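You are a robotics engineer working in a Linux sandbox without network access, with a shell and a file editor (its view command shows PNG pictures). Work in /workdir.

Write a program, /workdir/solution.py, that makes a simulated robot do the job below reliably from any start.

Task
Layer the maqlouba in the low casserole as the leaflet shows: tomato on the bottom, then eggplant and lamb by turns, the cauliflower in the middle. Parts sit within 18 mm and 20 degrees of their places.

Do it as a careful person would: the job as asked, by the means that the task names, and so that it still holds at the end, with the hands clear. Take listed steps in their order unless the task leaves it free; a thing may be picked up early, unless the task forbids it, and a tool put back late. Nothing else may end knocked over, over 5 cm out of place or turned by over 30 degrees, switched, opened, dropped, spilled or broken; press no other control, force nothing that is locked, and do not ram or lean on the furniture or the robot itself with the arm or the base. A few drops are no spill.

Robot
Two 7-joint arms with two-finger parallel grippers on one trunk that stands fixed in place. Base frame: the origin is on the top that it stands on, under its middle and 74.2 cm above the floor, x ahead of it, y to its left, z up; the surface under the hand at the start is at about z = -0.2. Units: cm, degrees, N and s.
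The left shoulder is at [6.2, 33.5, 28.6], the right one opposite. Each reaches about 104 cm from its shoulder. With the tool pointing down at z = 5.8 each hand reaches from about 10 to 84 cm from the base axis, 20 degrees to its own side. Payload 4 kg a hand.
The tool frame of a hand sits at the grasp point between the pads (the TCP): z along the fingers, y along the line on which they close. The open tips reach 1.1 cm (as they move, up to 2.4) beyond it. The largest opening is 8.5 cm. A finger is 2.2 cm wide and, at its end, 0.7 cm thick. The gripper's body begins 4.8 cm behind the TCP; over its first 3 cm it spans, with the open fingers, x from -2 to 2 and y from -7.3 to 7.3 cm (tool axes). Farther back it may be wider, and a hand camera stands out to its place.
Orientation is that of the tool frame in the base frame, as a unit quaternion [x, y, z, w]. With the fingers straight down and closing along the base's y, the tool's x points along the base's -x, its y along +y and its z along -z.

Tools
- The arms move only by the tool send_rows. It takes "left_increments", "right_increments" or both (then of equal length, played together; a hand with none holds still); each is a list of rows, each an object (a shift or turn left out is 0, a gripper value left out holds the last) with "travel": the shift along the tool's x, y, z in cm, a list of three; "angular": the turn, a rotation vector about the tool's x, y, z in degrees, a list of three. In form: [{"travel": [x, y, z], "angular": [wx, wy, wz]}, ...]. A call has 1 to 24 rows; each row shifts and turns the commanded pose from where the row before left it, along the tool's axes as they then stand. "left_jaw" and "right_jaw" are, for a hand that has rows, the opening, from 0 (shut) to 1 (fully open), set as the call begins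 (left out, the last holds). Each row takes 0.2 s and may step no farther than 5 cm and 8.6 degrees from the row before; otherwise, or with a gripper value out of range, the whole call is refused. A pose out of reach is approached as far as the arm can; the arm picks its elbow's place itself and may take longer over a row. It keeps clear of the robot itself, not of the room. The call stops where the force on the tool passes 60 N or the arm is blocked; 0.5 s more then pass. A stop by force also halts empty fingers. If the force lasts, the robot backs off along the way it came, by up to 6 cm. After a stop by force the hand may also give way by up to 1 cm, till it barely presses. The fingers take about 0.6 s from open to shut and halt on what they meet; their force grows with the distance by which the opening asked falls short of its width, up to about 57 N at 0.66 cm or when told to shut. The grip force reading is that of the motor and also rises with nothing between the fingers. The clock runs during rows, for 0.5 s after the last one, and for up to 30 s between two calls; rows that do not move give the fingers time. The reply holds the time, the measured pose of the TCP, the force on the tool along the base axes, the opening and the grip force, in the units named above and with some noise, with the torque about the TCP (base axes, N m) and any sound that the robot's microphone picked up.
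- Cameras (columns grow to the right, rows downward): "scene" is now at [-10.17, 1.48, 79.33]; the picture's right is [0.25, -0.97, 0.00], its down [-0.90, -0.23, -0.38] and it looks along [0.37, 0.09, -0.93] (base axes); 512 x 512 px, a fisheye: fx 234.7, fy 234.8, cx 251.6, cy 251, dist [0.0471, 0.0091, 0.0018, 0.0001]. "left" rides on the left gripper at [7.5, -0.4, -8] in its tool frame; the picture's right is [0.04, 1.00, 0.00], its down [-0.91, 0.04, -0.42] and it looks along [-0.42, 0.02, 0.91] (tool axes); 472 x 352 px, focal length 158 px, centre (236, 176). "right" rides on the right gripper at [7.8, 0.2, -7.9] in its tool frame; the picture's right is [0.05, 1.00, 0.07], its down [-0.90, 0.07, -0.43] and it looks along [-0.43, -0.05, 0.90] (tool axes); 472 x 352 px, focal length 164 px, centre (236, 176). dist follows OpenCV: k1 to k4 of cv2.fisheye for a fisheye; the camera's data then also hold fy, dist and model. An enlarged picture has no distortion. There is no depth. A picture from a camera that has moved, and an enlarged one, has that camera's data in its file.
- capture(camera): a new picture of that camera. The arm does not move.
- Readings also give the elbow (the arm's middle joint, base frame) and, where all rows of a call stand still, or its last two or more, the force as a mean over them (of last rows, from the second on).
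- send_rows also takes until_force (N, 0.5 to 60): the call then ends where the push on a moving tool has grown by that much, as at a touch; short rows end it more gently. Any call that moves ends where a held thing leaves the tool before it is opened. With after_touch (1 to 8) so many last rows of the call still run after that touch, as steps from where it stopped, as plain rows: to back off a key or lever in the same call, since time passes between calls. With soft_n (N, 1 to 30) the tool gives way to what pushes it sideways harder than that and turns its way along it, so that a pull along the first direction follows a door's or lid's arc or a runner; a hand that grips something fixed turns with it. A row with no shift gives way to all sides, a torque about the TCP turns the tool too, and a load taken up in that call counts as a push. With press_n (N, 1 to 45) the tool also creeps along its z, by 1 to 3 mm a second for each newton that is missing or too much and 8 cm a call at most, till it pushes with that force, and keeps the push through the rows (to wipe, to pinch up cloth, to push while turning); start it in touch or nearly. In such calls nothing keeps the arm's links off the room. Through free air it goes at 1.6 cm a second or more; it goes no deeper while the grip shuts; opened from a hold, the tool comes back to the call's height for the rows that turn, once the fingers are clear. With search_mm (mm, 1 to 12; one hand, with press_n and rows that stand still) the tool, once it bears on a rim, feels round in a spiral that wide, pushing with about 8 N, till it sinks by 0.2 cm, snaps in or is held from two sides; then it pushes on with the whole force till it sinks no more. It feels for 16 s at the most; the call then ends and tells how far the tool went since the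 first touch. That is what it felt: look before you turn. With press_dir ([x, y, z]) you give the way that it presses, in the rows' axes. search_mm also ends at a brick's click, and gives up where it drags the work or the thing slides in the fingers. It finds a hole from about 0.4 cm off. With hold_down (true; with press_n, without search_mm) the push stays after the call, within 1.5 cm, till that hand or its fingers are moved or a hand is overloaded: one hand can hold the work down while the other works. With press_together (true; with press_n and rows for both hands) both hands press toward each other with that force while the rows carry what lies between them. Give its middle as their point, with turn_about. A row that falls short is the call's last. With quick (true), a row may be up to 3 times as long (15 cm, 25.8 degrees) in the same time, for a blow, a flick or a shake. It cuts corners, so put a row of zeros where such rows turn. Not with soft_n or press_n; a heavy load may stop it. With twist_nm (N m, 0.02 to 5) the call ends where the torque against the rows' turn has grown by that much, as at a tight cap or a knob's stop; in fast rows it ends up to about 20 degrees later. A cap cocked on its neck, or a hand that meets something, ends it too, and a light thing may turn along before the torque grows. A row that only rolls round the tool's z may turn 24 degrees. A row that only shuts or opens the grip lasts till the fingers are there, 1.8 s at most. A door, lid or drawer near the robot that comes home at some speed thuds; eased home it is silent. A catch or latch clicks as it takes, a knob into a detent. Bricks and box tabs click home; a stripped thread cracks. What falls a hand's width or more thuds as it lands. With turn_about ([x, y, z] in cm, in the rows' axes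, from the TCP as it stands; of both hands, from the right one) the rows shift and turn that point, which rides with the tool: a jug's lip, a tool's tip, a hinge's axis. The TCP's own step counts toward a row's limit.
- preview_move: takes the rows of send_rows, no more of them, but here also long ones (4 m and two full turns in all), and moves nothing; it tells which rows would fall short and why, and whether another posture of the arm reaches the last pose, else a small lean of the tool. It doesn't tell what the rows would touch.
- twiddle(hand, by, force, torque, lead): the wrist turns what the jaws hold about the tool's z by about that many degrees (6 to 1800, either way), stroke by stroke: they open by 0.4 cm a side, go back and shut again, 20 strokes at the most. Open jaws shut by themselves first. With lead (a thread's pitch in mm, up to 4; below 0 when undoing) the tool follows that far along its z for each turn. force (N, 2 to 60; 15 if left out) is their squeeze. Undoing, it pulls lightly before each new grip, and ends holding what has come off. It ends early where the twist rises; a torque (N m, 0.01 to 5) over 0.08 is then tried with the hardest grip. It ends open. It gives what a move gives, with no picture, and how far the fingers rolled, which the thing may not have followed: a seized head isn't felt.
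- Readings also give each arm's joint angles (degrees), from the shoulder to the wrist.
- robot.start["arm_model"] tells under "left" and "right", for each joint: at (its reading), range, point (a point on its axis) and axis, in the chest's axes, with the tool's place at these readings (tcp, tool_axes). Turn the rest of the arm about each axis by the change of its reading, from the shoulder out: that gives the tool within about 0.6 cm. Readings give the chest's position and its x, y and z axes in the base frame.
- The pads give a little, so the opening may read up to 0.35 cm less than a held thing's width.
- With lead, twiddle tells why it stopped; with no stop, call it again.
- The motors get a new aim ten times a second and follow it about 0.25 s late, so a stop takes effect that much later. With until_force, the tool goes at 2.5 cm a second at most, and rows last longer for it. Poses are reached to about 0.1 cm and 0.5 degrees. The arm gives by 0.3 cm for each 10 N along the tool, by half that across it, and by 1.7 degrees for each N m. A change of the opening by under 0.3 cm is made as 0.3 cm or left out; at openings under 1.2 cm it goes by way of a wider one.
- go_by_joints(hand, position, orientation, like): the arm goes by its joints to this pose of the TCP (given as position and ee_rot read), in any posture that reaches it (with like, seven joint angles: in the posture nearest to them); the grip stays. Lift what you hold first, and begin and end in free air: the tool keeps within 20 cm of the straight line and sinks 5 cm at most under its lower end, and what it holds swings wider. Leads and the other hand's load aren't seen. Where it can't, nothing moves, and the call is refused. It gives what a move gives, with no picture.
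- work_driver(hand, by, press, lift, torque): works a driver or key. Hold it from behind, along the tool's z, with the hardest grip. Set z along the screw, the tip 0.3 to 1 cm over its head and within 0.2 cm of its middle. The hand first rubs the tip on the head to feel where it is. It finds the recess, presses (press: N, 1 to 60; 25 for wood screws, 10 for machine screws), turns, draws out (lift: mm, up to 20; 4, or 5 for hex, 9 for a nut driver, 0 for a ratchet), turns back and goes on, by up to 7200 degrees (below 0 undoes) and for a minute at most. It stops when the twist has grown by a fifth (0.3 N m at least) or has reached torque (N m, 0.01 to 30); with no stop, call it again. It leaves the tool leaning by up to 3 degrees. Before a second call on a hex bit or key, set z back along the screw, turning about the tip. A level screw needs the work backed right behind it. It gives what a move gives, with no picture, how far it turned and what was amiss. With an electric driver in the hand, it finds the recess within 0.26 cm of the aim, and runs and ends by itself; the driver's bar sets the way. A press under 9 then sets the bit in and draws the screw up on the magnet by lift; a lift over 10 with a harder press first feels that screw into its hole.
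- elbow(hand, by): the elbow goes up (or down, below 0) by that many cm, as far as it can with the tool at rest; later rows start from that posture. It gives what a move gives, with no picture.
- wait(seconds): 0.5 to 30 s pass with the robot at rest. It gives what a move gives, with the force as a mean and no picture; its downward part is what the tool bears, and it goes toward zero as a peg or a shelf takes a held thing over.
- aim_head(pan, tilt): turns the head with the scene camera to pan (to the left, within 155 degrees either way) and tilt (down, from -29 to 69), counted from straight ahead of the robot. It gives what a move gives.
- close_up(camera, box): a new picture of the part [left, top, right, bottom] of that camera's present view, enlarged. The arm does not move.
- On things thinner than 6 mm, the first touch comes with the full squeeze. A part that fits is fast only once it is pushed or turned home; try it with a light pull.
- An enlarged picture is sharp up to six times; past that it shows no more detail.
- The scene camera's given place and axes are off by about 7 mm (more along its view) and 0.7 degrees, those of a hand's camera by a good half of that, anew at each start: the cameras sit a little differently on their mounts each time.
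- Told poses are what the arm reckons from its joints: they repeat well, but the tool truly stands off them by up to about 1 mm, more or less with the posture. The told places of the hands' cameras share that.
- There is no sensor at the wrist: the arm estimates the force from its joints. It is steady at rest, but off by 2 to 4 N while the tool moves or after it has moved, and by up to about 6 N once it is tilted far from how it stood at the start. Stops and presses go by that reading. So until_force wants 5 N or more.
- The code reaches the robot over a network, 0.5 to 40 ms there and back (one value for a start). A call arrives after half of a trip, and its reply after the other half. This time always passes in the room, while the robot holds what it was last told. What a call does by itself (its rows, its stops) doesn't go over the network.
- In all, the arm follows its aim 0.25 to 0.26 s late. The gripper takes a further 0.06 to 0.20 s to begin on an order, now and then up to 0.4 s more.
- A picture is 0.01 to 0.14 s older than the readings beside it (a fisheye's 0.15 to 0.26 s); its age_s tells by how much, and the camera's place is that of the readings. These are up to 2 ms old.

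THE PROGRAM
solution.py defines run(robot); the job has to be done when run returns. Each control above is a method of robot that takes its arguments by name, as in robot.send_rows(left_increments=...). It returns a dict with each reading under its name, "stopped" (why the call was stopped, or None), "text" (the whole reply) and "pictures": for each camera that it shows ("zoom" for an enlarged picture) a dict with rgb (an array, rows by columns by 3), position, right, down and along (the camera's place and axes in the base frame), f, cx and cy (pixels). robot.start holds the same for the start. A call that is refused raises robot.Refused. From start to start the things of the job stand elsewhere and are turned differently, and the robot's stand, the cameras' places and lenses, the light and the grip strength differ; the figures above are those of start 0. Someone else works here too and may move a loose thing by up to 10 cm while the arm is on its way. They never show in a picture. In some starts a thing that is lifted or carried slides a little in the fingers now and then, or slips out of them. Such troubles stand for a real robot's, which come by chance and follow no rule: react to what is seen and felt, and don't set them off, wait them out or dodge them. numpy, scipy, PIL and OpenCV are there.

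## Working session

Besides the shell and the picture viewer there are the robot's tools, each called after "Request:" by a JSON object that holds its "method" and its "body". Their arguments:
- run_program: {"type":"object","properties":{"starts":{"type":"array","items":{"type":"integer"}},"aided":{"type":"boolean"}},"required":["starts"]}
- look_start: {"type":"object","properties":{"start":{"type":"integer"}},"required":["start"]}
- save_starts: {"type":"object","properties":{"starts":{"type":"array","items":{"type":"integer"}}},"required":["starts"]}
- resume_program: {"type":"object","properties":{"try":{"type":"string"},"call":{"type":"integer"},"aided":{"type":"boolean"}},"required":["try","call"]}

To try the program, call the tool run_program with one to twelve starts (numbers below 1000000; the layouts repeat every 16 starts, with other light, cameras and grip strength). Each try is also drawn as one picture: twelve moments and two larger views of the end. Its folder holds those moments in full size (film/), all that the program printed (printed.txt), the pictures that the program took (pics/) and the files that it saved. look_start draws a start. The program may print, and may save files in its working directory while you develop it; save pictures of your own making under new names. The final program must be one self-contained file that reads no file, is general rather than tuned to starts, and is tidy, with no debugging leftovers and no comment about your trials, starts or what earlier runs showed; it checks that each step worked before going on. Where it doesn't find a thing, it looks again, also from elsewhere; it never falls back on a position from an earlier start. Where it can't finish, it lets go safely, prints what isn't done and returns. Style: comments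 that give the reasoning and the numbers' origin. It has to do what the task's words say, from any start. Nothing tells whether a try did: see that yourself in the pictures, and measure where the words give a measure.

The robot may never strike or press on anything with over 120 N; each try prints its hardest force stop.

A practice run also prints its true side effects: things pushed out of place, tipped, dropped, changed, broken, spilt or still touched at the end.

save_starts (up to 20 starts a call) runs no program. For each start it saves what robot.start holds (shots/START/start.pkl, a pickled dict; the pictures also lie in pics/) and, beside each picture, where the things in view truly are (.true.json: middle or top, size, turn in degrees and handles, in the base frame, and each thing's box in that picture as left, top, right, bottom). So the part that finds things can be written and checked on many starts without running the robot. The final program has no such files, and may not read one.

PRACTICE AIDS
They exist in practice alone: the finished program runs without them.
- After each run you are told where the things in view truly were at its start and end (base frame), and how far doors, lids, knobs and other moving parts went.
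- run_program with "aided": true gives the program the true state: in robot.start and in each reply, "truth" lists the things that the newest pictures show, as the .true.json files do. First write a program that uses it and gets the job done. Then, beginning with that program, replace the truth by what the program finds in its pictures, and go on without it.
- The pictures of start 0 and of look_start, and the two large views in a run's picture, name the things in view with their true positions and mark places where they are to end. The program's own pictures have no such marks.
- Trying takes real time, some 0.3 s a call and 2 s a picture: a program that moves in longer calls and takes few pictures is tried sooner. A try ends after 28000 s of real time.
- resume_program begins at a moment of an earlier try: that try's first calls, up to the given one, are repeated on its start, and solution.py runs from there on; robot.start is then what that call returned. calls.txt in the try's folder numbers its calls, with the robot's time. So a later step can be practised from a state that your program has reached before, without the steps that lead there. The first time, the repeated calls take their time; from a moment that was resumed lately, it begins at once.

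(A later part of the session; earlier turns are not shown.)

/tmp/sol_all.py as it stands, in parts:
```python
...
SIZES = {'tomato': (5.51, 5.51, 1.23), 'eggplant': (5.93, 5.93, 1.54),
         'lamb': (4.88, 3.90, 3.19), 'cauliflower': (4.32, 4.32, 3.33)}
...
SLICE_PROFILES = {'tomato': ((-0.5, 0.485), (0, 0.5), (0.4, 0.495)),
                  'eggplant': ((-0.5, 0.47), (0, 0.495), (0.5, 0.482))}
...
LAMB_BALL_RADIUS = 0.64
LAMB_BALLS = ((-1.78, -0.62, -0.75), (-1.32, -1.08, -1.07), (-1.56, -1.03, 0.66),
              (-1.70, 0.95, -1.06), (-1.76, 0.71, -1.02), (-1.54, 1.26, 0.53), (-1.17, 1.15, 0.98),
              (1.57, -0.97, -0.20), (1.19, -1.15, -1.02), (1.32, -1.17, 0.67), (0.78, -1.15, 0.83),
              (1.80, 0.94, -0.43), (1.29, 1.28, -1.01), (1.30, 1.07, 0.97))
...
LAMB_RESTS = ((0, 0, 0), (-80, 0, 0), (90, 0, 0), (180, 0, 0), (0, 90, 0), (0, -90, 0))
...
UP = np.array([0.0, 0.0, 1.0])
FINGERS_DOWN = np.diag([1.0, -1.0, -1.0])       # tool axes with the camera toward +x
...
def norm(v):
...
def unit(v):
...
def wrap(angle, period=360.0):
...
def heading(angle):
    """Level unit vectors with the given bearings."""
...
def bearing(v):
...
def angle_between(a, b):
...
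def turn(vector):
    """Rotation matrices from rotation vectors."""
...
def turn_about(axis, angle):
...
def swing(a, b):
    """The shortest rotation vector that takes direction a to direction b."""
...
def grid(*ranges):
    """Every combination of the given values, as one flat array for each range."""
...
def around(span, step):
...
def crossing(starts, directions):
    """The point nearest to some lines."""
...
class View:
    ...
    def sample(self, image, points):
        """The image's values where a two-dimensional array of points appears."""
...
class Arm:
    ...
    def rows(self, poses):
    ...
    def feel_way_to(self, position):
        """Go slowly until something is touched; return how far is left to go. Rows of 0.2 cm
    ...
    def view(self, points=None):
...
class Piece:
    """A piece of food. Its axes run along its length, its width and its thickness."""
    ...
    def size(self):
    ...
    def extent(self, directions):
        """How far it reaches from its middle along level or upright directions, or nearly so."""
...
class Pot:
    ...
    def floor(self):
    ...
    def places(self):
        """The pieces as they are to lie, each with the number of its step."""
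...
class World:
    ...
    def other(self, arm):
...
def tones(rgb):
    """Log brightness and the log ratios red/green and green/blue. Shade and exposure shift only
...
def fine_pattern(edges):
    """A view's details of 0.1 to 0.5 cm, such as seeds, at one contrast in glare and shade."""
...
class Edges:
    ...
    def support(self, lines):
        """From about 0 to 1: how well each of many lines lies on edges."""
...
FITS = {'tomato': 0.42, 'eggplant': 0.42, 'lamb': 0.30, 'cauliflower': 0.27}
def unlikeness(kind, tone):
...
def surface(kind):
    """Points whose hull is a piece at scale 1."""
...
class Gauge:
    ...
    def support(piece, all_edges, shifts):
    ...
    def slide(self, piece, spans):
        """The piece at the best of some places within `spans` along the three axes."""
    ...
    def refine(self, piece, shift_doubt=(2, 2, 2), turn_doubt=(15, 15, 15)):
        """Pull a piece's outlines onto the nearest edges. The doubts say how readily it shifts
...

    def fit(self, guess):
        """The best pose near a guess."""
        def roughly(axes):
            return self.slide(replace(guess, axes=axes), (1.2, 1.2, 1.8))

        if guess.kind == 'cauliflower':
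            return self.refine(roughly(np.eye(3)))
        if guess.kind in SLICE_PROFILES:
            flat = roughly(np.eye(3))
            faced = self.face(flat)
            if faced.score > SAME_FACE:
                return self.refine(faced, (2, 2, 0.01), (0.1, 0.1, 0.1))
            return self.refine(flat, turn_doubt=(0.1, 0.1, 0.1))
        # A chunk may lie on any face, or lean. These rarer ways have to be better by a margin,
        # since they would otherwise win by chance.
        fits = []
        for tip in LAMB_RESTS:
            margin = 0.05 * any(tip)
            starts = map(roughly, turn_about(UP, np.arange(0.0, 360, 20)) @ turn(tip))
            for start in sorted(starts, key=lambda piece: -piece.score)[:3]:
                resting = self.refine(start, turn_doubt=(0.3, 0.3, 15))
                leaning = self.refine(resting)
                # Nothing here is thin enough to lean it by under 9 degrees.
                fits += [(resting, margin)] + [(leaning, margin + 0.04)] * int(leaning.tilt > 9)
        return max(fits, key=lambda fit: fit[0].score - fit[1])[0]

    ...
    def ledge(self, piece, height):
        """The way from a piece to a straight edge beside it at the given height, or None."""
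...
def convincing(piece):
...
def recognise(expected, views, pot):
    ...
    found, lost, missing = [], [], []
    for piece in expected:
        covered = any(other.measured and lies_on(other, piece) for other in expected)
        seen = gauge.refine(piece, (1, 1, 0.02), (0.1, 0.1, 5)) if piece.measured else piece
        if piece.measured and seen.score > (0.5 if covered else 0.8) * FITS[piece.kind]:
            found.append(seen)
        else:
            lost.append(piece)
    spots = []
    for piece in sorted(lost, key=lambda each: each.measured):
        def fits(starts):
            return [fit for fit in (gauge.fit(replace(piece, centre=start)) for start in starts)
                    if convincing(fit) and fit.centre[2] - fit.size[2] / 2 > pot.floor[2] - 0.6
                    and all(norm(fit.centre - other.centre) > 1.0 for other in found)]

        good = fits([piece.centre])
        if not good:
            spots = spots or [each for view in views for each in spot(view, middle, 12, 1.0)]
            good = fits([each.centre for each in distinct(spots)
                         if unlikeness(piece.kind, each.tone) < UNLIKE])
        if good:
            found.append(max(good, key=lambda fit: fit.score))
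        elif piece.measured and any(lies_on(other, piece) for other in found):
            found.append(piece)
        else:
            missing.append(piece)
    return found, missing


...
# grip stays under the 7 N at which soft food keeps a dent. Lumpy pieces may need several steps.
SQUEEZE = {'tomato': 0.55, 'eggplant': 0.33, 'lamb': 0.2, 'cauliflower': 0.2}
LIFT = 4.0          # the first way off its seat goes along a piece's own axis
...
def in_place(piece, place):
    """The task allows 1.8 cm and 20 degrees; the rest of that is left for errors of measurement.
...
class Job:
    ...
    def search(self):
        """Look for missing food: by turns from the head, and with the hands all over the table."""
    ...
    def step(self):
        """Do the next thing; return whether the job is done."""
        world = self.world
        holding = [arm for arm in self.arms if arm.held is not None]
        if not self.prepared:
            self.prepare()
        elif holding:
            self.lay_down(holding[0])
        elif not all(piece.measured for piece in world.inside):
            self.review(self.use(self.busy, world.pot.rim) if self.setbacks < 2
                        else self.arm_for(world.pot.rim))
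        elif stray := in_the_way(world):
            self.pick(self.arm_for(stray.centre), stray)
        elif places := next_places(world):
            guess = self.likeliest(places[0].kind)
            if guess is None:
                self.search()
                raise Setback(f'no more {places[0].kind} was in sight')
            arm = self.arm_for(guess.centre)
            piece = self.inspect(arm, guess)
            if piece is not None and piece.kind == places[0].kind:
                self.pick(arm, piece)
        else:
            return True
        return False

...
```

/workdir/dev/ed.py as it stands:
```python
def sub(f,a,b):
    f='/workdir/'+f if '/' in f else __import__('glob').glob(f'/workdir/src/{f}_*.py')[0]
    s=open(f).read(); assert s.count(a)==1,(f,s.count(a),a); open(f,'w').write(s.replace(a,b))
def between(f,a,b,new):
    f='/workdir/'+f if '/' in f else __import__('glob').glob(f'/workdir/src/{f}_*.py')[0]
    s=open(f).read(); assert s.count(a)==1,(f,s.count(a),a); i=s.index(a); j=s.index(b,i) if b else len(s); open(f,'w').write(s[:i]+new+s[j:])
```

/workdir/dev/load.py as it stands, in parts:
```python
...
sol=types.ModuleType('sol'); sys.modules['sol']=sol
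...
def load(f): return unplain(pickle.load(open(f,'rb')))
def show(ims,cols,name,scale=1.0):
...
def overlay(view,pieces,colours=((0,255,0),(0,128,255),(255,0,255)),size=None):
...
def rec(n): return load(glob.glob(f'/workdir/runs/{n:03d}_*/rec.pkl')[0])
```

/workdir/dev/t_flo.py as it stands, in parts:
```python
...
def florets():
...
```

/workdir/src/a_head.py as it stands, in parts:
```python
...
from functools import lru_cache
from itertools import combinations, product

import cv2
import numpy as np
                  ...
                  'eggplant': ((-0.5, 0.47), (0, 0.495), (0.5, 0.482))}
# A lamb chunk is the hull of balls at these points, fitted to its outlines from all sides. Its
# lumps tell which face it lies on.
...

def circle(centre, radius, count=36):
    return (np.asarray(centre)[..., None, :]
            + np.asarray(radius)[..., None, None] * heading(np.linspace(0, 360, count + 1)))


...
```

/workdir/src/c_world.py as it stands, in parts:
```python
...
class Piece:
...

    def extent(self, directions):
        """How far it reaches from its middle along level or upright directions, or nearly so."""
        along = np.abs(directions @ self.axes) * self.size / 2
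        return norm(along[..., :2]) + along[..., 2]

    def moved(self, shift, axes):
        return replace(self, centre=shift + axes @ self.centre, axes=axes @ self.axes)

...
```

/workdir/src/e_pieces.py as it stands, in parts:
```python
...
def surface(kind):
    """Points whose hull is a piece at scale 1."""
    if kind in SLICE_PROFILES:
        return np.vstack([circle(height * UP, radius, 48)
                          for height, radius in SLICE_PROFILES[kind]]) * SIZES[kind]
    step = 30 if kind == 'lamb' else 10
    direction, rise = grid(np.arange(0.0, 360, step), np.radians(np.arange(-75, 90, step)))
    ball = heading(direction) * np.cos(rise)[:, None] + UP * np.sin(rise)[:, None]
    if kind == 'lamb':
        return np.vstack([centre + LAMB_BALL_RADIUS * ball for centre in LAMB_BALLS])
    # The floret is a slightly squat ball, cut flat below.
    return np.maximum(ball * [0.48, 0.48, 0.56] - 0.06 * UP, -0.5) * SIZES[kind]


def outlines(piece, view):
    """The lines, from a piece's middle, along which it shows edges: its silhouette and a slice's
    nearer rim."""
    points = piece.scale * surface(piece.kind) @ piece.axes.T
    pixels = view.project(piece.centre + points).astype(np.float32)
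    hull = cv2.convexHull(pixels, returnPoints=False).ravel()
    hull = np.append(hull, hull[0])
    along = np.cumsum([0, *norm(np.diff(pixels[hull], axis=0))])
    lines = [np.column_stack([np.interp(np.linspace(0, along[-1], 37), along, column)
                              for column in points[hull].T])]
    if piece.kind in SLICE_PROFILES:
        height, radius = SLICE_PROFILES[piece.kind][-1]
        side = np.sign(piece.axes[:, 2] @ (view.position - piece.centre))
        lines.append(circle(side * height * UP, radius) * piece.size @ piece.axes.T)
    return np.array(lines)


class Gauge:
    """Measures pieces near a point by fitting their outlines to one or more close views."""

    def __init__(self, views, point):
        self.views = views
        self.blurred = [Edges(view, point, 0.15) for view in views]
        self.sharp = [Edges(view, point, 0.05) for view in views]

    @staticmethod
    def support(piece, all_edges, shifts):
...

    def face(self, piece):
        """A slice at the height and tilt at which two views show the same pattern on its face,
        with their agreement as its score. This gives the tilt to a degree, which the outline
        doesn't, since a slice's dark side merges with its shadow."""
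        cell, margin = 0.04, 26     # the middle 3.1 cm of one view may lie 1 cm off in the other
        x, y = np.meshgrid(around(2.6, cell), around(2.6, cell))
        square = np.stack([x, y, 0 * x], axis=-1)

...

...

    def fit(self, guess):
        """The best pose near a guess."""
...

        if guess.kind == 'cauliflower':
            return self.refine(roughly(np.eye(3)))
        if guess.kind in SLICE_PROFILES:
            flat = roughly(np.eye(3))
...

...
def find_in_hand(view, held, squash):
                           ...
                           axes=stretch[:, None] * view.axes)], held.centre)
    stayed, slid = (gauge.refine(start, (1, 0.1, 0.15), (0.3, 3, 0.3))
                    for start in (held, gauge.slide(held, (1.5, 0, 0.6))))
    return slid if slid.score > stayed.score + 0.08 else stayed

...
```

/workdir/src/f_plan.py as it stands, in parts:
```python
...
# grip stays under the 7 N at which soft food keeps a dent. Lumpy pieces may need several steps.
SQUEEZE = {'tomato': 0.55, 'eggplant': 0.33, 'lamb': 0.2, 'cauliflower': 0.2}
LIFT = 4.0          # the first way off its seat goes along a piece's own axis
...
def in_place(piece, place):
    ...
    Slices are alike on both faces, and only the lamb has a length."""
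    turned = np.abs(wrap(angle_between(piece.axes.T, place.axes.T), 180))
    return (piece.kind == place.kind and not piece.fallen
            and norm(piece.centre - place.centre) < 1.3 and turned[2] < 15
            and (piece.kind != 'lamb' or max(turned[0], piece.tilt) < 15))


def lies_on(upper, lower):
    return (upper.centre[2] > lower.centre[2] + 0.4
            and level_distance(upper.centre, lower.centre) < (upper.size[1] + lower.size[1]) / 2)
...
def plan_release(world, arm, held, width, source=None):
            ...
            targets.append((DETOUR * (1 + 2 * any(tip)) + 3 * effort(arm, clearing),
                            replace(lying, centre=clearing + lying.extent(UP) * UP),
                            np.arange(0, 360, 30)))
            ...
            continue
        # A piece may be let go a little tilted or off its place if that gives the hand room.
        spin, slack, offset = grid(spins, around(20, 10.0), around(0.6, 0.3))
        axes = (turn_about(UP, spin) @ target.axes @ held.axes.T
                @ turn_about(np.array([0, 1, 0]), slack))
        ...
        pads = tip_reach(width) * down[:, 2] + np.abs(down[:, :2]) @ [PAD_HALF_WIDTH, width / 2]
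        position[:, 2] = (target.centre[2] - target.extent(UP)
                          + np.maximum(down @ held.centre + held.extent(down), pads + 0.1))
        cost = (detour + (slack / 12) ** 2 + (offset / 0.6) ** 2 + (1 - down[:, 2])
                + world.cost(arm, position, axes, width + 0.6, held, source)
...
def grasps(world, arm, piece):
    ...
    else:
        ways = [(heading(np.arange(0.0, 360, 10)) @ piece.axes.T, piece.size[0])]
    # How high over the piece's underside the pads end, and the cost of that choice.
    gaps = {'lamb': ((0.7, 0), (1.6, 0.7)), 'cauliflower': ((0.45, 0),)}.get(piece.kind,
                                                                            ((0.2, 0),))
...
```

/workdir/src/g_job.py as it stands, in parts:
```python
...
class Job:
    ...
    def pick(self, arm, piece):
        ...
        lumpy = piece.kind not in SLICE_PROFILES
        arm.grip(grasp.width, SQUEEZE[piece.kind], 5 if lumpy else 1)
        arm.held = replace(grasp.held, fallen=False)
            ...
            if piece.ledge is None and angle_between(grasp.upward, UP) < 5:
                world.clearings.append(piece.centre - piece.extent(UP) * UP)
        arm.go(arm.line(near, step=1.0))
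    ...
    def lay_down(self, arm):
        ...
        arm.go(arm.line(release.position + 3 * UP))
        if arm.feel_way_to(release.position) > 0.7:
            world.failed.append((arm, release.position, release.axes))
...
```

```bash
cd /workdir; ls runs/024_start5 | head; sed -n 60,75p runs/024_start5/calls.txt | cut -c1-220; grep -h -A14 "inspect.*caul.*-> caul" runs/022_start{0,4,9}/log.txt | cut -c1-170 | grep -v review
```

```text
calls.txt
drop.pkl
film
film.png
log.txt
pics
printed.txt
solution.py
60 115.3 s send_rows
61 115.3 s close_up
62 118.6 s send_rows
63 118.6 s close_up
64 118.6 s capture
65 121.7 s send_rows
66 123.0 s send_rows
67 123.0 s close_up
68 127.8 s send_rows
69 128.7 s send_rows
70 129.6 s send_rows
71 130.6 s wait
72 131.8 s send_rows
73 133.4 s send_rows
74 134.4 s wait
75 135.9 s send_rows
765s inspect left caul [42.61 15.02  1.88] 2 -> caul [41.81 14.81  2.75] t0 s0.52 ledge err [0.01 0.01 0.05] T0
  grasp c0.00 w4.3 o6.1 lean0 dir-170 held[-0.    0.    1.06] j[  0.  29. -53.]
  near [ 0.01 -0.09  0.  ] s0.55
  jaws 4.11 -> 4.21 F1.6 [ 0.3  2.  -0.1]
  jaws 3.91 -> 4.03 F6.9 [0.5 2.2 0.5]
  hand d[-0.26  0.06  0.75] r[-0.  0.  0.] caul [41.71 15.05 11.97] t0 s0.49 ledge err [-0.09  0.25 -0.73] T0 w-0.15 F6.0
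  release c0.87 [34.23 -5.71  4.96] lean0 j[  0.  40. -98.]
  hand d[-0.31 -0.01  0.66] r[ 0.  0. -0.] caul [34.71 -5.4  11.31] t0 s0.52 ledge err [ 0.41  0.3  -1.29] T0 w-0.15 F5.9
  release c0.23 [33.95 -5.85  5.62] lean0 j[  0.  40. -98.]
cpu {'__init__': 3, 'take_stock': 2, 'calibrate': 4, 'refine': 10, 'inspect': 16, 'plan_release': 5, 'plan_grasp': 5, 'find_in_hand': 2, 'recognise': 14} 51 real 651
--
740s inspect left caul [40.91 17.56  1.48] 2 -> caul [40.26 18.31  2.32] t0 s0.53 err [ 0.06 -0.09  0.12] T0
745s inspect left lamb [36.81  5.09  1.48] 2 -> lamb [36.22  2.8   2.19] t0 s0.51 ledge err [-0.08  0.   -0.01] T0
  grasp c0.00 w3.9 o5.7 lean0 dir-117 held[-0.    0.    1.39] j[-0. 31. 18.]
  near [ 0.06  0.07 -0.  ] s0.48
  jaws 3.75 -> 3.88 F3.0 [-1.1  0.7  0.5]
  jaws 3.55 -> 3.76 F7.3 [-1.4  1.   2.6]
  hand d[-0.1  -0.08  0.07] r[ 0.  1. -0.] lamb [36.17  2.92 12.05] t1 s0.43 ledge err [-0.13  0.02 -0.05] T0 w-0.15 F6.9
  release c1.19 [ 32.07 -21.85   4.18] lean1 j[-1. 56. 89.]
  hand d[ 0.27  0.04 -0.08] r[0. 0. 0.] lamb [ 32.19 -21.75  12.13] t0 s0.47 ledge err [-0.01  0.05  0.03] T1 w-0.15 F7.0
  release c0.57 [ 31.82 -21.92   4.11] lean1 j[-2. 56. 88.]
  locate_pot False Pot(rim=array([ 29.43, -16.54,   8.01]), scale=np.float64(1.0128153379650149), far_handle=np.float64(-4.75))
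817s inspect left caul [40.26 18.31  2.32] 2 -> caul [40.24 18.31  2.26] t0 s0.46 err [ 0.04 -0.09  0.06] T0
  grasp c0.06 w4.4 o6.2 lean7 dir-150 held[-0.   -0.    1.16] j[-19.  15. -59.]
  near [0.03 0.05 0.  ] s0.58
  jaws 4.18 -> 4.32 F2.3 [-0.4  1.3  0.8]
  jaws 3.98 -> 4.24 F6.2 [-0.2  0.9  1.5]
  hand d[0.03 0.   0.01] r[-0.  0. -0.] caul [40.26 18.28 12.36] t0 s0.41 err [ 0.16 -0.02  0.06] T0 w-0.15 F6.0
  release c1.20 [ 29.35 -16.37   3.95] lean7 j[-0. 34. -0.]
  hand d[ 0.14 -0.13 -0.06] r[ 0. -0.  0.] caul [ 29.61 -16.6   12.44] t0 s0.51 err [ 0.11 -0.1   0.04] T0 w-0.19 F6.0
  release c0.60 [ 29.18 -16.31   3.87] lean8 j[ 0. 34.  0.]
cpu {'__init__': 4, 'take_stock': 2, 'calibrate': 4, 'refine': 12, 'inspect': 18, 'plan_release': 3, 'plan_grasp': 4, 'find_in_hand': 2, 'recognise': 35} 73 real 693
--
782s inspect left caul [  8.19 -11.06   0.77] 2 -> caul [  8.18 -11.07   0.75] t0 s0.45 err [-0.12 -0.17 -0.05] T0
  grasp c0.73 w4.4 o6.2 lean8 dir-100 held[0.   0.   1.16] j[-13.  35.  61.]
  near [0.06 0.01 0.  ] s0.39
  jaws 4.16 -> 4.28 F0.7 [-0.1  1.2  2.5]
  jaws 3.96 -> 4.15 F5.9 [0.1 1.9 3.4]
  hand d[ 0.21 -0.02 -0.09] r[ 0. -0. -0.] caul [  8.4  -11.09  12.22] t0 s0.39 err [ 0.1  -0.09 -0.08] T0 w-0.15 F5.4
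  release c1.05 [ 29.06 -21.29   3.69] lean7 j[-2. 66. 12.]
  hand d[-0.05 -0.08  0.06] r[ 0. -0. -0.] caul [ 29.16 -21.24  12.17] t0 s0.38 err [ 0.06 -0.04 -0.03] T0 w-0.15 F5.7
  release c0.62 [ 29.03 -21.38   3.74] lean7 j[-2. 67. 12.]
cpu {'__init__': 3, 'take_stock': 2, 'calibrate': 4, 'refine': 9, 'inspect': 12, 'plan_release': 3, 'plan_grasp': 3, 'find_in_hand': 2, 'recognise': 12} 44 real 653
```

```bash
cd /workdir && python - <<'E'
import sys; sys.path.insert(0,'dev')
from ed import *
sub('a','''# A lamb chunk is the hull''','''# The floret is a ball, cut flat below; its widest part lies a little under its middle.
FLORET_PROFILE = ((-0.5, 0.366), (-0.35, 0.442), (-0.15, 0.495), (0.05, 0.483), (0.25, 0.402),
                  (0.48, 0.15))
# A lamb chunk is the hull''')
between('e','''    if kind in SLICE_PROFILES:
        return np.vstack([circle(height''','def outlines','''    if kind != 'lamb':
        return SIZES[kind] * np.vstack([circle(height * UP, radius, 48) for height, radius
                                        in SLICE_PROFILES.get(kind, FLORET_PROFILE)])
    direction, rise = grid(np.arange(0.0, 360, 30), np.radians(np.arange(-75, 90, 30)))
    ball = heading(direction) * np.cos(rise)[:, None] + UP * np.sin(rise)[:, None]
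    return np.vstack([centre + LAMB_BALL_RADIUS * ball for centre in LAMB_BALLS])


''')
sub('e','''class Gauge:
''','''def same_pattern(pair, middle, axes, half, slack, radius=np.inf):
    """How well two views agree on the pattern of a square patch, flat or on a ball, that may lie
    up to `slack` off in one of them; also the patch's middle by that match, and its axes."""
    cell = 0.04
    margin = round(slack / cell)
    x, y = np.meshgrid(around(half + slack, cell), around(half + slack, cell))
    patch = middle + np.stack([x, y, -(x ** 2 + y ** 2) / (2 * radius)], axis=-1) @ axes.T
    first, second = (view.sample(pattern, patch) for view, pattern in pair)
    _, agreement, _, where = cv2.minMaxLoc(cv2.matchTemplate(
        second, first[margin:-margin, margin:-margin], cv2.TM_CCORR_NORMED))
    seen = middle, middle + axes[:, :2] @ (np.array(where) - margin) * cell
    cameras = np.array([view.position for view, _ in pair])
    return agreement, crossing(cameras, seen - cameras), axes


class Gauge:
''')
between('e','    def face(self, piece):','    def fit(self, guess)','''    def pairs(self):
        return combinations([(edges.view, fine_pattern(edges)) for edges in self.sharp], 2)

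    def face(self, piece):
        """A slice at the height and tilt at which two views show the same pattern on its face,
        with their agreement as its score. This gives the tilt to a degree, which the outline
        doesn't, since a slice's dark side merges with its shadow."""
        found = []
        for pair in self.pairs():
            top, axes = piece.centre + piece.size[2] / 2 * UP, np.eye(3)
            for span, step in ((30, 10), (8, 4), (2, 1)):
                agreement, top, axes = max((same_pattern(pair, top, tilt @ axes, 1.56, 1.04)
                                            for tilt in tilts(span, step)), key=itemgetter(0))
            found.append(replace(piece, centre=top - piece.size[2] / 2 * axes[:, 2], axes=axes,
                                 score=agreement))
        return max(found, key=lambda each: each.score)

    def cut_face(self, floret):
        """The floret turned over, if it shows its cut face. Its outline is much the same either
        way, but two views then agree on a flat patch and not on a round one above it."""
        ball = floret.centre - 0.4 * UP
        for pair in self.pairs():
            sights = np.array([view.position - ball for view, _ in pair])
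            flat, middle, axes = max(
                (same_pattern(pair, ball + 1.27 * axes[:, 2], axes, 0.9, 0.3)
                 for axes in tilts(70, 7) if angle_between(sights, axes[:, 2]).max() < 70),
                key=itemgetter(0))
            round_, _, _ = same_pattern(pair, ball + 1.95 * axes[:, 2], axes, 0.9, 0.3, radius=2)
            # The flat patch is better by 0.4 or more on a cut face, and by up to 0.2 elsewhere.
            if flat > max(round_ + 0.33, 0.65):
                axes = axes @ FINGERS_DOWN
                return self.refine(replace(
                    floret, centre=middle + floret.size[2] / 2 * axes[:, 2], axes=axes))
        return floret

''')
sub('e','''            return self.refine(roughly(np.eye(3)))
''','''            return self.cut_face(self.refine(roughly(np.eye(3))))
''')
sub('a','''def circle(centre''','''def tilts(span, step):
    """Rotations about level axes."""
    return turn(np.column_stack(grid(around(span, step), around(span, step), 0)))


def circle(centre''')
sub('a','''from itertools import combinations, product
''','''from itertools import combinations, product
from operator import itemgetter
''')
E
cat > dev/t_flo7.py <<'E'
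import sys; sys.path.insert(0,'dev')
from t_flo import *
import sol
D=florets(); sp=sol.same_pattern; L=[]
def f(*a,**k):
    r=sp(*a,**k); L.append((r[0],bool(k))); return r
sol.same_pattern=f
E=[];M=[];S=[]
for name,vs,t,pot in D:
  for sub in ([vs[:2]]*(len(vs)>2)+[vs]):
    c=np.array(t['centre']); L.clear(); p=Gauge(sub,c).fit(Piece('cauliflower',pot.scale,c+[.3,-.4,.5]))
    m=[];b=0
    for s,k in L:
        if k: m.append((b-s,b)); b=0
        else: b=max(b,s)
    if t['tilt']>5 or p.tilt>5: print(name,len(sub),t['tilt'],round(p.tilt),p.centre-c,f'{p.score:.2f}',np.array(max(m)))
    else: E.append(p.centre-c); M.append(max(m)); S.append(p.score)
E=np.array(E); print(E.mean(0),E.std(0),E.min(0),E.max(0),np.array(sorted(M))[-8:].T,np.sort(S)[:5])
E
time python dev/t_flo7.py; grep -h "^  hand" runs/022_*/log.txt | python -c "
import sys,re,numpy as np
for l in sys.stdin:
    d=np.array(re.search(r'd\[(.*?)\]',l)[1].split(),float)
    if np.linalg.norm(d)>.45: print(re.sub(' +',' ',l.strip())[:150])"
```

```text
024_start5 2 128 131 [-0.02  0.01  0.12] 0.54 [0.37 0.88]
024_start5 3 128 129 [-0.08  0.02  0.1 ] 0.54 [0.53 0.88]
024_start5 2 67 0 [-0.39 -0.19  0.17] 0.38 [-0.15  0.59]
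024_start5 3 67 0 [-0.43 -0.13  0.3 ] 0.39 [0.02 0.51]
024_start5 2 152 152 [ 0.   -0.02  0.17] 0.50 [0.41 0.85]
024_start5 3 152 152 [-0.01 -0.03  0.14] 0.52 [0.38 0.84]
024_start5 2 53 0 [-0.04  0.44  0.1 ] 0.38 [-0.06  0.7 ]
024_start5 3 53 0 [-0.05  0.42  0.07] 0.35 [0.   0.79]
024_start6 2 133 127 [-0.01 -0.08  0.25] 0.51 [0.5  0.78]
024_start6 3 133 127 [-0.03 -0.06  0.23] 0.48 [0.59 0.79]
024_start6 2 158 0 [-0.18 -0.1   0.69] 0.49 [0.27 0.95]
024_start6 3 158 159 [-0.09 -0.1   0.13] 0.48 [0.43 0.85]
024_start6 2 158 0 [-0.03  0.04  0.64] 0.49 [0.32 0.93]
024_start6 3 158 160 [ 0.05 -0.11  0.13] 0.51 [0.37 0.92]
024_start6 2 142 0 [ 0.22 -0.07  0.53] 0.48 [0.31 0.8 ]
024_start6 3 142 0 [ 0.22 -0.06  0.53] 0.45 [0.31 0.8 ]
[ 0.01 -0.01  0.04] [0.1  0.06 0.1 ] [-0.15 -0.14 -0.43] [0.29 0.1  0.26] [[0.18 0.18 0.18 0.19 0.2  0.23 0.24 0.24]
 [0.81 0.84 0.86 0.77 0.78 0.74 0.76 0.82]] [0.37 0.38 0.41 0.41 0.41]
hand d[ 0.22 -0.2 0.78] r[-0. 2. 0.] eggp [ 31.28 -11.22 11.26] t2 s0.74 ledge err [0.18 0.08 0.16] T1 w-0.14 F4.8
hand d[-0.26 0.06 0.75] r[-0. 0. 0.] caul [41.71 15.05 11.97] t0 s0.49 ledge err [-0.09 0.25 -0.73] T0 w-0.15 F6.0
hand d[-0.31 -0.01 0.66] r[ 0. 0. -0.] caul [34.71 -5.4 11.31] t0 s0.52 ledge err [ 0.41 0.3 -1.29] T0 w-0.15 F5.9
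hand d[0.42 0.09 0.24] r[-0. 5. -0.] toma [ 16.04 -39.86 11.37] t5 s0.82 err [ 0.04 0.04 -0.13] T0 w-0.45 F3.6
real	0m39.636s
user	0m38.723s
sys	0m0.693s
```

```bash
cd /workdir && cat > dev/t_flo8.py <<'E'
import sys; sys.path.insert(0,'dev')
from t_flo import *
D=florets(); rows=[]; seen=set()
for n,(name,vs,t,pot) in enumerate(D):
  for sub in ([vs[:2]]*(len(vs)>2)+[vs]):
    c=np.array(t['centre']); g=Gauge(sub,c); fl=g.refine(g.slide(Piece('cauliflower',pot.scale,c+[.3,-.4,.5]),(1.2,1.2,1.8)))
    ball=fl.centre-.4*UP
    for pair in g.pairs():
        sights=np.array([v.position-ball for v,_ in pair])
        flat,mid,ax=max((same_pattern(pair,ball+1.27*a[:,2],a,.9,.3) for a in tilts(70,7) if angle_between(sights,a[:,2]).max()<70),key=itemgetter(0))
        r1=same_pattern(pair,ball+2.07*ax[:,2],ax,.9,.3,2)[0]
        r2=same_pattern(pair,mid+.13*ax[:,2],ax,.9,.12,2)[0]
        mean=turn(swing(UP,unit(unit(sights).sum(0))))
        r3=same_pattern(pair,ball+1.98*mean[:,2],mean,1.1,.2,2)[0]
        disc=mid+circle(np.zeros(3),np.linspace(.2,1.1,8))@ax.T
        sd=[np.std(tones(v.sample(cv2.GaussianBlur(v.rgb,(0,0),1.5),disc))[...,0]) for v,_ in pair]
        rim=np.mean([e.support(mid+circle(np.zeros(3),1.58)@ax.T) for e in g.blurred if any(e.view is v for v,_ in pair)])
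        rows.append((n*10+len(sub),t['tilt'],flat,r1,r2,r3,(mid-ball)@ax[:,2],np.mean(sd),rim,angle_between(*sights),angle_between(ax[:,2],UP)))
R=np.array(rows); np.save('/tmp/flo8.npy',R)
print('id tilt flat r1 r2 r3 depth sd rim base ntilt'); print(R[R[:,1]>100]); U=R[R[:,1]<100]; print(np.percentile(U,[0,5,25,50,75,95,100],axis=0)); print(U[np.argsort(U[:,5]-U[:,2])[:10]])
E
time python dev/t_flo8.py
```

```text
id tilt flat r1 r2 r3 depth sd rim base ntilt
[[292.   128.     0.88   0.29   0.72   0.68   1.46   0.05   0.18  39.35  49.5 ]
 [293.   128.     0.88   0.23   0.69   0.67   1.36   0.05   0.21  39.6   50.96]
 [293.   128.     0.41   0.44   0.47   0.42   1.48   0.1    0.13  43.27  42.  ]
 [293.   128.     0.62   0.57   0.52   0.49   1.73   0.16   0.12  37.56  40.82]
 [312.   152.     0.85   0.17   0.69   0.61   1.51   0.04   0.28  38.91  28.  ]
 [313.   152.     0.84   0.15   0.69   0.61   1.51   0.04   0.29  38.87  28.  ]
 [313.   152.     0.93   0.57   0.79   0.52   1.39   0.04   0.28  35.81  28.86]
 [313.   152.     0.86   0.35   0.71   0.64   1.45   0.04   0.2   31.78  28.86]
 [382.   133.     0.78   0.35   0.5    0.48   1.22   0.05   0.22  38.33  53.31]
 [383.   133.     0.79   0.33   0.51   0.48   1.27   0.05   0.25  38.2   53.31]
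 [383.   133.     0.96   0.8    0.91   0.66   1.27   0.05   0.22  22.83  46.96]
 [383.   133.     0.8    0.29   0.61   0.49   1.24   0.04   0.21  37.5   53.31]
 [392.   158.     0.95   0.39   0.82   0.4    1.34   0.05   0.22  35.63  21.  ]
 [393.   158.     0.94   0.37   0.83   0.39   1.29   0.04   0.21  35.64  21.  ]
 [393.   158.     0.85   0.11   0.76   0.69   1.35   0.05   0.26  30.31  21.  ]
 [393.   158.     0.79   0.14   0.66   0.53   1.35   0.05   0.2   38.96  21.  ]
 [402.   158.     0.93   0.51   0.69   0.55   1.41   0.04   0.25  28.83  19.8 ]
 [403.   158.     0.92   0.42   0.7    0.54   1.37   0.04   0.23  28.97  19.8 ]
 [403.   158.     0.86   0.26   0.66   0.6    1.34   0.04   0.18  24.4   19.8 ]
 [403.   158.     0.77   0.22   0.53   0.57   1.36   0.04   0.2   32.08  19.8 ]
 [412.   142.     0.8    0.15   0.68   0.48   1.51   0.05   0.3   37.36  35.69]
 [413.   142.     0.8    0.16   0.68   0.48   1.51   0.05   0.3   37.35  35.69]
 [413.   142.     0.97   0.84   0.88   0.53   1.47   0.05   0.28  31.28  35.69]
 [413.   142.     0.83   0.42   0.65   0.63   1.49   0.05   0.28  35.98  35.69]]
[[  2.     0.     0.34   0.25  -0.01   0.37   1.04   0.04   0.03  16.26   7.  ]
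 [ 22.     0.     0.47   0.4    0.36   0.47   1.39   0.07   0.08  22.78  14.  ]
 [102.     0.     0.68   0.62   0.68   0.59   1.64   0.08   0.12  30.76  15.65]
 [202.     0.     0.79   0.72   0.75   0.7    1.7    0.11   0.17  36.88  22.14]
 [322.     0.     0.84   0.8    0.81   0.77   1.74   0.13   0.2   39.66  31.3 ]
 [502.     1.     0.9    0.9    0.9    0.87   1.83   0.15   0.24  49.68  44.82]
 [582.    67.     0.96   0.94   0.94   0.92   2.06   0.25   0.33  59.7   63.39]]
[[ 93.     0.     0.78   0.53   0.67   0.51   1.7    0.08   0.24  36.97  15.65]
 [133.     0.     0.77   0.52   0.67   0.5    1.73   0.08   0.24  36.77  15.65]
 [ 63.     0.     0.76   0.51   0.65   0.52   1.67   0.09   0.22  48.26  15.65]
 [113.     0.     0.8    0.66   0.72   0.58   1.74   0.07   0.2   41.99  15.65]
 [452.     0.     0.75   0.65   0.61   0.53   1.71   0.09   0.2   42.74  25.24]
 [ 23.     0.     0.74   0.52   0.67   0.53   1.64   0.09   0.21  48.43  15.65]
 [213.     0.     0.81   0.72   0.68   0.62   1.7    0.09   0.21  38.51  25.24]
 [ 13.     0.     0.87   0.74   0.81   0.68   1.76   0.11   0.2   37.95  15.65]
 [223.     0.     0.82   0.63   0.75   0.63   1.69   0.09   0.12  31.43  14.  ]
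 [582.     0.     0.84   0.77   0.74   0.66   1.68   0.04   0.24  37.68  22.14]]
real	0m40.807s
user	0m40.428s
sys	0m0.431s
```

```bash
cd /workdir && python - <<'E'
import sys; sys.path.insert(0,'dev')
from ed import *
between('e',"        ball = floret.centre - 0.4 * UP","                axes = axes @ FINGERS_DOWN",'''        # The ball's middle, and its distances from the cut and from the round side.
        ball, cut, radius = floret.centre - 0.4 * UP, 1.27, 2.07
        for pair in self.pairs():
            sights = np.array([view.position - ball for view, _ in pair])
            flat, middle, axes = max(
                (same_pattern(pair, ball + cut * axes[:, 2], axes, 0.9, 0.3)
                 for axes in tilts(70, 7) if angle_between(sights, axes[:, 2]).max() < 70),
                key=itemgetter(0))
            curved, _, _ = same_pattern(pair, ball + radius * axes[:, 2], axes, 0.9, 0.3, radius)
            # The flat patch is better by 0.4 or more on a cut face, by up to 0.25 elsewhere.
            if flat > max(curved + 0.3, 0.65) and norm(middle - ball) < cut + 0.35:
''')
# exact reach
between('c','    def extent(self','    def moved','''    def reach(self, directions):
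        """How far it reaches from its middle along directions."""
        return self.scale * np.max(directions @ self.axes @ surface(self.kind).T, axis=-1)

''')
sub('f','clearing + lying.extent(UP) * UP','clearing + lying.reach(-UP) * UP')
sub('f','target.centre[2] - target.extent(UP)','target.centre[2] - target.reach(-UP)')
sub('f','held.extent(down)','held.reach(down)')
sub('g','piece.centre - piece.extent(UP) * UP','piece.centre - piece.reach(-UP) * UP')
between('f','    turned = np.abs(wrap','def lies_on','''    turned = np.abs(wrap(angle_between(piece.axes.T, place.axes.T), 180))
    tilt = turned[2] if piece.kind in SLICE_PROFILES else piece.tilt
    return (piece.kind == place.kind and not piece.fallen and tilt < 15
            and norm(piece.centre - place.centre) < 1.3
            and (piece.kind != 'lamb' or turned[0] < 15))


''')
sub('f','''        # A piece may be let go a little tilted or off its place if that gives the hand room.
        spin, slack, offset = grid(spins, around(20, 10.0), around(0.6, 0.3))
''','''        # A piece may be let go a little tilted or off its place if that gives the hand room. On a
        # clearing the floret may be tilted more: from up to 48 degrees it falls on its cut face.
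        leeway = 60 if detour and held.kind == 'cauliflower' else 20
        spin, slack, offset = grid(spins, around(leeway, 10.0), around(0.6, 0.3))
''')
sub('f','(slack / 12) ** 2','leeway / 7 * (slack / leeway) ** 2')
sub('f','''    else:
        ways = [(heading(np.arange(0.0, 360, 10)) @ piece.axes.T, piece.size[0])]
''','''    elif piece.kind == 'cauliflower' and piece.tilt > 90:
        # The hand leans farthest about the line on which it closes, so that is the axis to turn on.
        hinge = bearing(np.cross(UP, upward))
        ways = [(heading(np.array([hinge + off])), piece.size[0])
                for off in (-25, 0, 25, 155, 180, 205)]
        upward = UP
    else:
        ways = [(heading(np.arange(0.0, 360, 10)) @ piece.axes.T, piece.size[0])]
''')
sub('f',"'eggplant': 0.33","'eggplant': 0.29")
# in hand
sub('e','''    stayed, slid = (gauge.refine(start, (1, 0.1, 0.15), (0.3, 3, 0.3))
                    for start in (held, gauge.slide(held, (1.5, 0, 0.6))))
''','''    # The floret's outline is too vague to tell its distance from the camera.
    depth = 0.05 if held.kind == 'cauliflower' else 0.6
    stayed, slid = (gauge.refine(start, (1, 0.1, depth / 4), (0.3, 3, 0.3))
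                    for start in (held, gauge.slide(held, (1.5, 0, depth))))
''')
sub('g',"arm.feel_way_to(release.position) > 0.7:","arm.feel_way_to(release.position) > max(0.7, arm.held.size[2] / 3):")
sub('g',"5 if lumpy else 1","7 if lumpy else 1")
E
grep -n "extent" src/*; python dev/t_flo7.py;  grep -h -B1 -A4 "^  near" runs/022_*/log.txt | grep -B3 -A3 "w4\.[7-9]\|w5\.0" | grep "grasp\|jaws" | cut -c1-60 | head -30;  grep -h "^  jaws" runs/022_*/log.txt | awk '{printf "%s>%s:%s ",$2,$4,$5}'
```

```text
  grasp c0.70 w4.9 o6.7 lean0 dir31 held[-0.    0.    2.21] 
  jaws 4.66 -> 4.68 F0.0 [-0.7  0.  -0.2]
  jaws 4.46 -> 4.47 F0.2 [-0.7  0.2  0.8]
  grasp c0.00 w5.0 o6.8 lean0 dir50 held[-0.   -0.    1.83] 
  jaws 4.41 -> 4.56 F4.0 [ 0.  -0.1  2.9]
  grasp c0.00 w5.0 o6.8 lean0 dir40 held[-0.    0.    1.83] 
  jaws 4.41 -> 4.52 F4.8 [ 0.  -1.9  4. ]
  grasp c0.31 w5.0 o6.8 lean15 dir0 held[0.06 0.   2.09] j[-
  jaws 4.41 -> 4.56 F3.6 [ 1.4 -1.9  2.8]
  grasp c0.00 w5.0 o6.8 lean0 dir-110 held[-0.   -0.    1.83
  jaws 4.41 -> 4.60 F3.0 [-0.2 -1.1  1.9]
  grasp c0.00 w5.0 o6.8 lean0 dir160 held[-0.    0.    1.83]
  jaws 4.41 -> 4.52 F4.3 [ 0.7 -1.6  3.5]
  grasp c1.39 w5.0 o6.8 lean15 dir-120 held[-0.06 -0.    2.0
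  jaws 4.41 -> 4.52 F3.7 [-1.  -1.   3.2]
  grasp c0.37 w5.0 o6.8 lean15 dir140 held[0.06 0.   2.09] j
  jaws 4.41 -> 4.56 F4.1 [-1.1  0.2  4. ]
  grasp c3.15 w5.0 o6.8 lean24 dir42 held[0.85 0.   1.93] j[
  jaws 4.41 -> 4.52 F3.2 [ 1.3 -0.2  2.7]
  grasp c0.25 w5.0 o6.8 lean15 dir-80 held[-0.06  0.    2.09
  jaws 4.41 -> 4.52 F4.3 [-0.6  0.3  0.8]
  grasp c0.00 w5.0 o6.8 lean0 dir-70 held[-0.    0.    1.83]
  jaws 4.41 -> 4.60 F3.8 [ 0.3 -1.6  4.6]
  grasp c2.39 w5.0 o5.9 lean15 dir-180 held[ 0.06 -0.    2.0
  jaws 4.41 -> 4.56 F4.0 [ 0.5  0.1 -0.6]
  grasp c0.70 w4.9 o6.7 lean0 dir-143 held[-0.    0.    2.17
  jaws 4.74 -> 4.72 F0.1 [ 0.1 -0.6  0.4]
  jaws 4.54 -> 4.52 F0.0 [ 0.  -0.4  0.2]
  jaws 4.34 -> 4.44 F2.9 [-0.4 -0.4  0.5]
  jaws 4.14 -> 4.32 F9.0 [-0.4 -0.3  0.4]
4.94>4.99:F0.9 4.94>4.84:F3.2 4.94>4.81:F3.9 4.94>5.04:F0.8 4.94>4.84:F3.3 4.94>4.89:F1.6 4.94>4.99:F1.2 5.58>5.77:F9.1 5.58>5.77:F8.9 5.58>5.77:F6.0 3.69>3.77:F7.6 4.66>4.68:F0.0 4.46>4.47:F0.2 4.26>4.45:F0.1 4.06>4.29:F8.5 3.69>3.77:F7.7 4.11>4.21:F1.6 3.91>4.03:F6.9 4.82>4.80:F2.5 4.82>4.61:F4.3 4.82>4.61:F4.0 4.82>4.61:F4.1 4.82>4.67:F3.6 4.82>4.77:F2.6 4.82>4.67:F3.2 5.45>5.57:F6.2 5.45>5.52:F8.7 5.45>5.60:F6.2 3.60>3.60:F8.4 3.60>3.60:F7.2 3.60>3.60:F7.9 4.01>4.03:F7.9 4.41>4.56:F4.0 4.41>4.52:F4.8 4.41>4.56:F3.6 4.41>4.60:F3.0 4.41>4.52:F4.3 4.41>4.52:F3.7 4.41>4.56:F4.1 4.41>4.52:F3.2 4.41>4.52:F4.3 4.41>4.60:F3.8 4.41>4.56:F4.0 5.00>5.24:F6.7 5.00>5.24:F6.1 5.00>5.24:F4.8 4.19>4.20:F0.1 3.99>4.00:F0.7 3.79>3.92:F2.1 3.59>3.88:F6.6 4.19>4.24:F0.0 3.99>4.04:F0.0 3.79>4.00:F6.5 4.19>4.16:F0.1 3.99>4.00:F0.0 3.79>3.84:F0.7 3.59>3.84:F6.1 3.69>3.84:F2.9 3.49>3.72:F8.3 5.03>5.16:F2.1 5.03>5.12:F1.7 5.03>4.92:F5.5 5.03>4.92:F5.2 5.03>5.08:F3.1 5.03>4.92:F4.8 5.03>5.12:F2.6 5.68>5.80:F5.4 5.68>5.80:F5.3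 5.68>5.80:F4.9 4.74>4.72:F0.1 4.54>4.52:F0.0 4.34>4.44:F2.9 4.14>4.32:F9.0 4.74>4.72:F0.0 4.54>4.52:F0.2 4.34>4.40:F1.9 4.14>4.28:F7.0 3.75>3.88:F3.0 3.55>3.76:F7.3 4.18>4.32:F2.3 3.98>4.24:F6.2 4.96>4.99:F2.4 4.96>4.87:F3.2 4.96>4.99:F2.5 4.96>4.99:F2.7 4.96>4.99:F1.2 4.96>4.87:F3.1 4.96>5.04:F1.0 5.60>5.71:F4.2 5.60>5.76:F4.8 5.60>5.76:F5.7 3.70>3.84:F3.9 4.68>4.80:F7.7 3.70>3.79:F2.9 3.50>3.77:F9.1 4.12>4.15:F2.0 3.92>4.08:F6.7 5.02>5.12:F4.4 5.02>5.12:F4.1 5.02>5.08:F6.0 5.02>5.08:F5.7 5.02>5.12:F3.9 5.02>5.12:F4.2 5.02>5.05:F6.2 5.66>5.85:F6.5 5.66>5.80:F6.9 5.66>5.85:F7.6 4.73>4.72:F0.0 4.53>4.53:F0.2 4.33>4.40:F2.4 4.13>4.33:F10.1 3.74>3.88:F2.2 3.54>3.85:F8.9 4.73>4.72:F0.1 4.53>4.53:F0.0 4.33>4.33:F0.0 4.13>4.25:F3.7 4.16>4.28:F0.7 3.96>4.15:F5.9 Traceback (most recent call last):
  File "/workdir/dev/t_flo7.py", line 17, in <module>
    else: E.append(p.centre-c); M.append(max(m)); S.append(p.score)
                                         ~~~^^^
ValueError: max() iterable argument is empty
```

```bash
cd /workdir && sed -i 's/L.append((r\[0\],bool(k)))/L.append((r[0],len(a)>5))/' dev/t_flo7.py && python dev/t_flo7.py && python - <<'E'
import sys; sys.path.insert(0,'dev')
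from ed import *
sub('f',"'lamb': 0.2, 'cauliflower': 0.2","'lamb': 0.14, 'cauliflower': 0.16")
E
python - <<'E'
import sys; sys.path.insert(0,'/workdir/dev')
from load import *
# reviews in which something was missing or out of place
for f in sorted(glob.glob('runs/022_*/rec.pkl')):
    for i,r in enumerate(load(f)):
        if r[0]=='review':
            e,v,m,res,pot=r[1]; pl=[p for _,p in pot.places()]
            if res[1] or not all(any(in_place(p,q) for q in pl) for p in res[0]):
                new=[p for p in e if not p.measured]; g=Gauge(v,pot.floor+2*UP)
                for p in new:
                    q=g.fit(p); print(f.split('/')[1],i,len(v),p.kind,p.fallen,len(res[1]),q.centre-p.centre,round(q.tilt),f'{q.score:.2f}',q.tone,f'{unlikeness(q.kind,q.tone):.1f}', f'{g.refine(p).score:.2f}')
E
```

```text
024_start5 2 128 131 [-0.02  0.01  0.12] 0.54 [0.59 0.88]
024_start5 3 128 129 [-0.08  0.02  0.1 ] 0.54 [0.65 0.88]
024_start5 2 67 0 [-0.39 -0.19  0.17] 0.38 [-0.12  0.59]
024_start5 3 67 0 [-0.43 -0.13  0.3 ] 0.39 [0.08 0.51]
024_start5 2 152 152 [ 0.   -0.02  0.17] 0.50 [0.7  0.85]
024_start5 3 152 152 [-0.01 -0.03  0.14] 0.52 [0.71 0.84]
024_start5 2 53 0 [-0.04  0.44  0.1 ] 0.38 [-0.06  0.7 ]
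024_start5 3 53 0 [-0.05  0.42  0.07] 0.35 [0.03 0.79]
024_start6 2 133 127 [-0.01 -0.08  0.25] 0.51 [0.44 0.78]
024_start6 3 133 127 [-0.03 -0.06  0.23] 0.48 [0.46 0.79]
024_start6 2 158 159 [-0.1  -0.11  0.18] 0.47 [0.57 0.95]
024_start6 3 158 159 [-0.1  -0.11  0.13] 0.49 [0.57 0.94]
024_start6 2 158 160 [ 0.06 -0.08  0.09] 0.54 [0.41 0.93]
024_start6 3 158 160 [ 0.05 -0.11  0.13] 0.51 [0.51 0.92]
024_start6 2 142 144 [ 0.08 -0.13 -0.02] 0.54 [0.66 0.8 ]
024_start6 3 142 144 [ 0.08 -0.11 -0.03] 0.49 [0.65 0.8 ]
[ 0.01 -0.01  0.04] [0.1  0.06 0.1 ] [-0.15 -0.14 -0.43] [0.29 0.1  0.26] [[0.23 0.24 0.24 0.24 0.24 0.24 0.29 0.36]
 [0.84 0.86 0.81 0.76 0.77 0.78 0.53 0.82]] [0.37 0.38 0.41 0.41 0.41]
022_start10 26 2 tomato True 0 [-1.29  0.98 -1.2 ] 5 0.09 [4.38 0.83 0.27] 0.6 -0.01
022_start10 27 3 tomato True 0 [-1.26  0.72 -1.12] 2 0.08 [4.36 0.84 0.27] 0.7 -0.02
022_start10 55 2 tomato True 0 [ 0.28 -0.77 -1.17] 0 0.73 [4.62 0.69 0.24] 1.1 0.15
022_start10 56 3 tomato True 0 [ 0.26 -0.8  -1.16] 0 0.69 [4.62 0.68 0.24] 1.1 0.25
022_start4 83 2 lamb False 0 [-0.15 -0.16 -0.27] 180 0.47 [4.52 0.21 0.29] 1.7 0.45
022_start9 61 2 eggplant False 1 [-0.19  0.04  0.15] 2 0.55 [ 5.4   0.03 -0.05] 5.6 0.67
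```

```bash
cd /workdir && python - <<'E'
import sys; sys.path.insert(0,'dev')
from ed import *
sub('e','''    def fit(self, guess):
        """The best pose near a guess."""''','''    def fit(self, guess, surprise=0.05):
        """The best pose near a guess."""''')
sub('e','''        # A chunk may lie on any face, or lean. These rarer ways have to be better by a margin,
        # since they would otherwise win by chance.
        fits = []
        for tip in LAMB_RESTS:
            margin = 0.05 * any(tip)
            starts = map(roughly, turn_about(UP, np.arange(0.0, 360, 20)) @ turn(tip))
''','''        # A chunk may lie on any face, or lean. These rarer ways have to fit better by the margin
        # `surprise`, since they would otherwise win by chance.
        spins = turn_about(UP, bearing(guess.axes[:, 0]) + np.arange(0, 360, 20))
        fits = []
        for tip in LAMB_RESTS:
            margin = surprise * any(tip)
            starts = map(roughly, spins @ turn(tip))
''')
between('e','    spots = []\n    for piece in sorted(lost',"        good = fits([piece.centre])",'''    spots = []
    for piece in sorted(lost, key=lambda each: each.measured):
        def believable(fit):
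            # Just where a piece was laid, a clear outline counts even if glare took its colour.
            as_laid = norm(fit.centre - piece.centre) < 0.6 and fit.score > 1.2 * FITS[fit.kind]
            return ((as_laid or convincing(fit))
                    and fit.centre[2] - fit.size[2] / 2 > pot.floor[2] - 0.6
                    and all(norm(fit.centre - other.centre) > 1.0 for other in found))

        def fits(starts):
            return list(filter(believable, (
                gauge.fit(replace(piece, centre=start), surprise=0.05 if piece.fallen else 0.12)
                for start in starts)))

''')
sub('g','''                self.search()
''','''                # It may also have fallen into the casserole unseen.
                world.inside.append(replace(places[0], measured=False, fallen=True))
                self.search()
''')
from load import *
R=load('runs/024_start6/drop.pkl'); ims=[]
for kind,vs,t,pot in R[:2]:
    g=Gauge(vs[:2],np.array(t['centre'])); p=g.fit(Piece(kind,pot.scale,np.array(t['centre'])))
    print(p.centre-t['centre'],g.ledge(p,pot.table+1.25),pot.table,[v.position for v in vs])
    ims+=[overlay(v,[p],size=400) for v in vs]
kind,vs,t,pot=R[-1]; g=Gauge(vs[:2],np.array(t['centre'])); p=g.fit(Piece(kind,pot.scale,np.array(t['centre'])));ims+=[overlay(v,[p],size=400) for v in vs]
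show(ims,3,'x')
E
```

```text
[ 0.08 -0.04 -0.21] [ 0.11 -3.1   0.  ] -0.6004374145317941 [array([37.61, 36.7 , 20.37]), array([31.51, 30.44, 20.3 ]), array([41.43, 42.26, 20.41])]
[ 0.24 -0.06  0.18] [ 0.11 -3.1   0.  ] -0.6004374145317941 [array([35.32, 32.83, 20.38]), array([41.29, 42.33, 20.51]), array([22.9 , 40.36, 20.5 ])]
```

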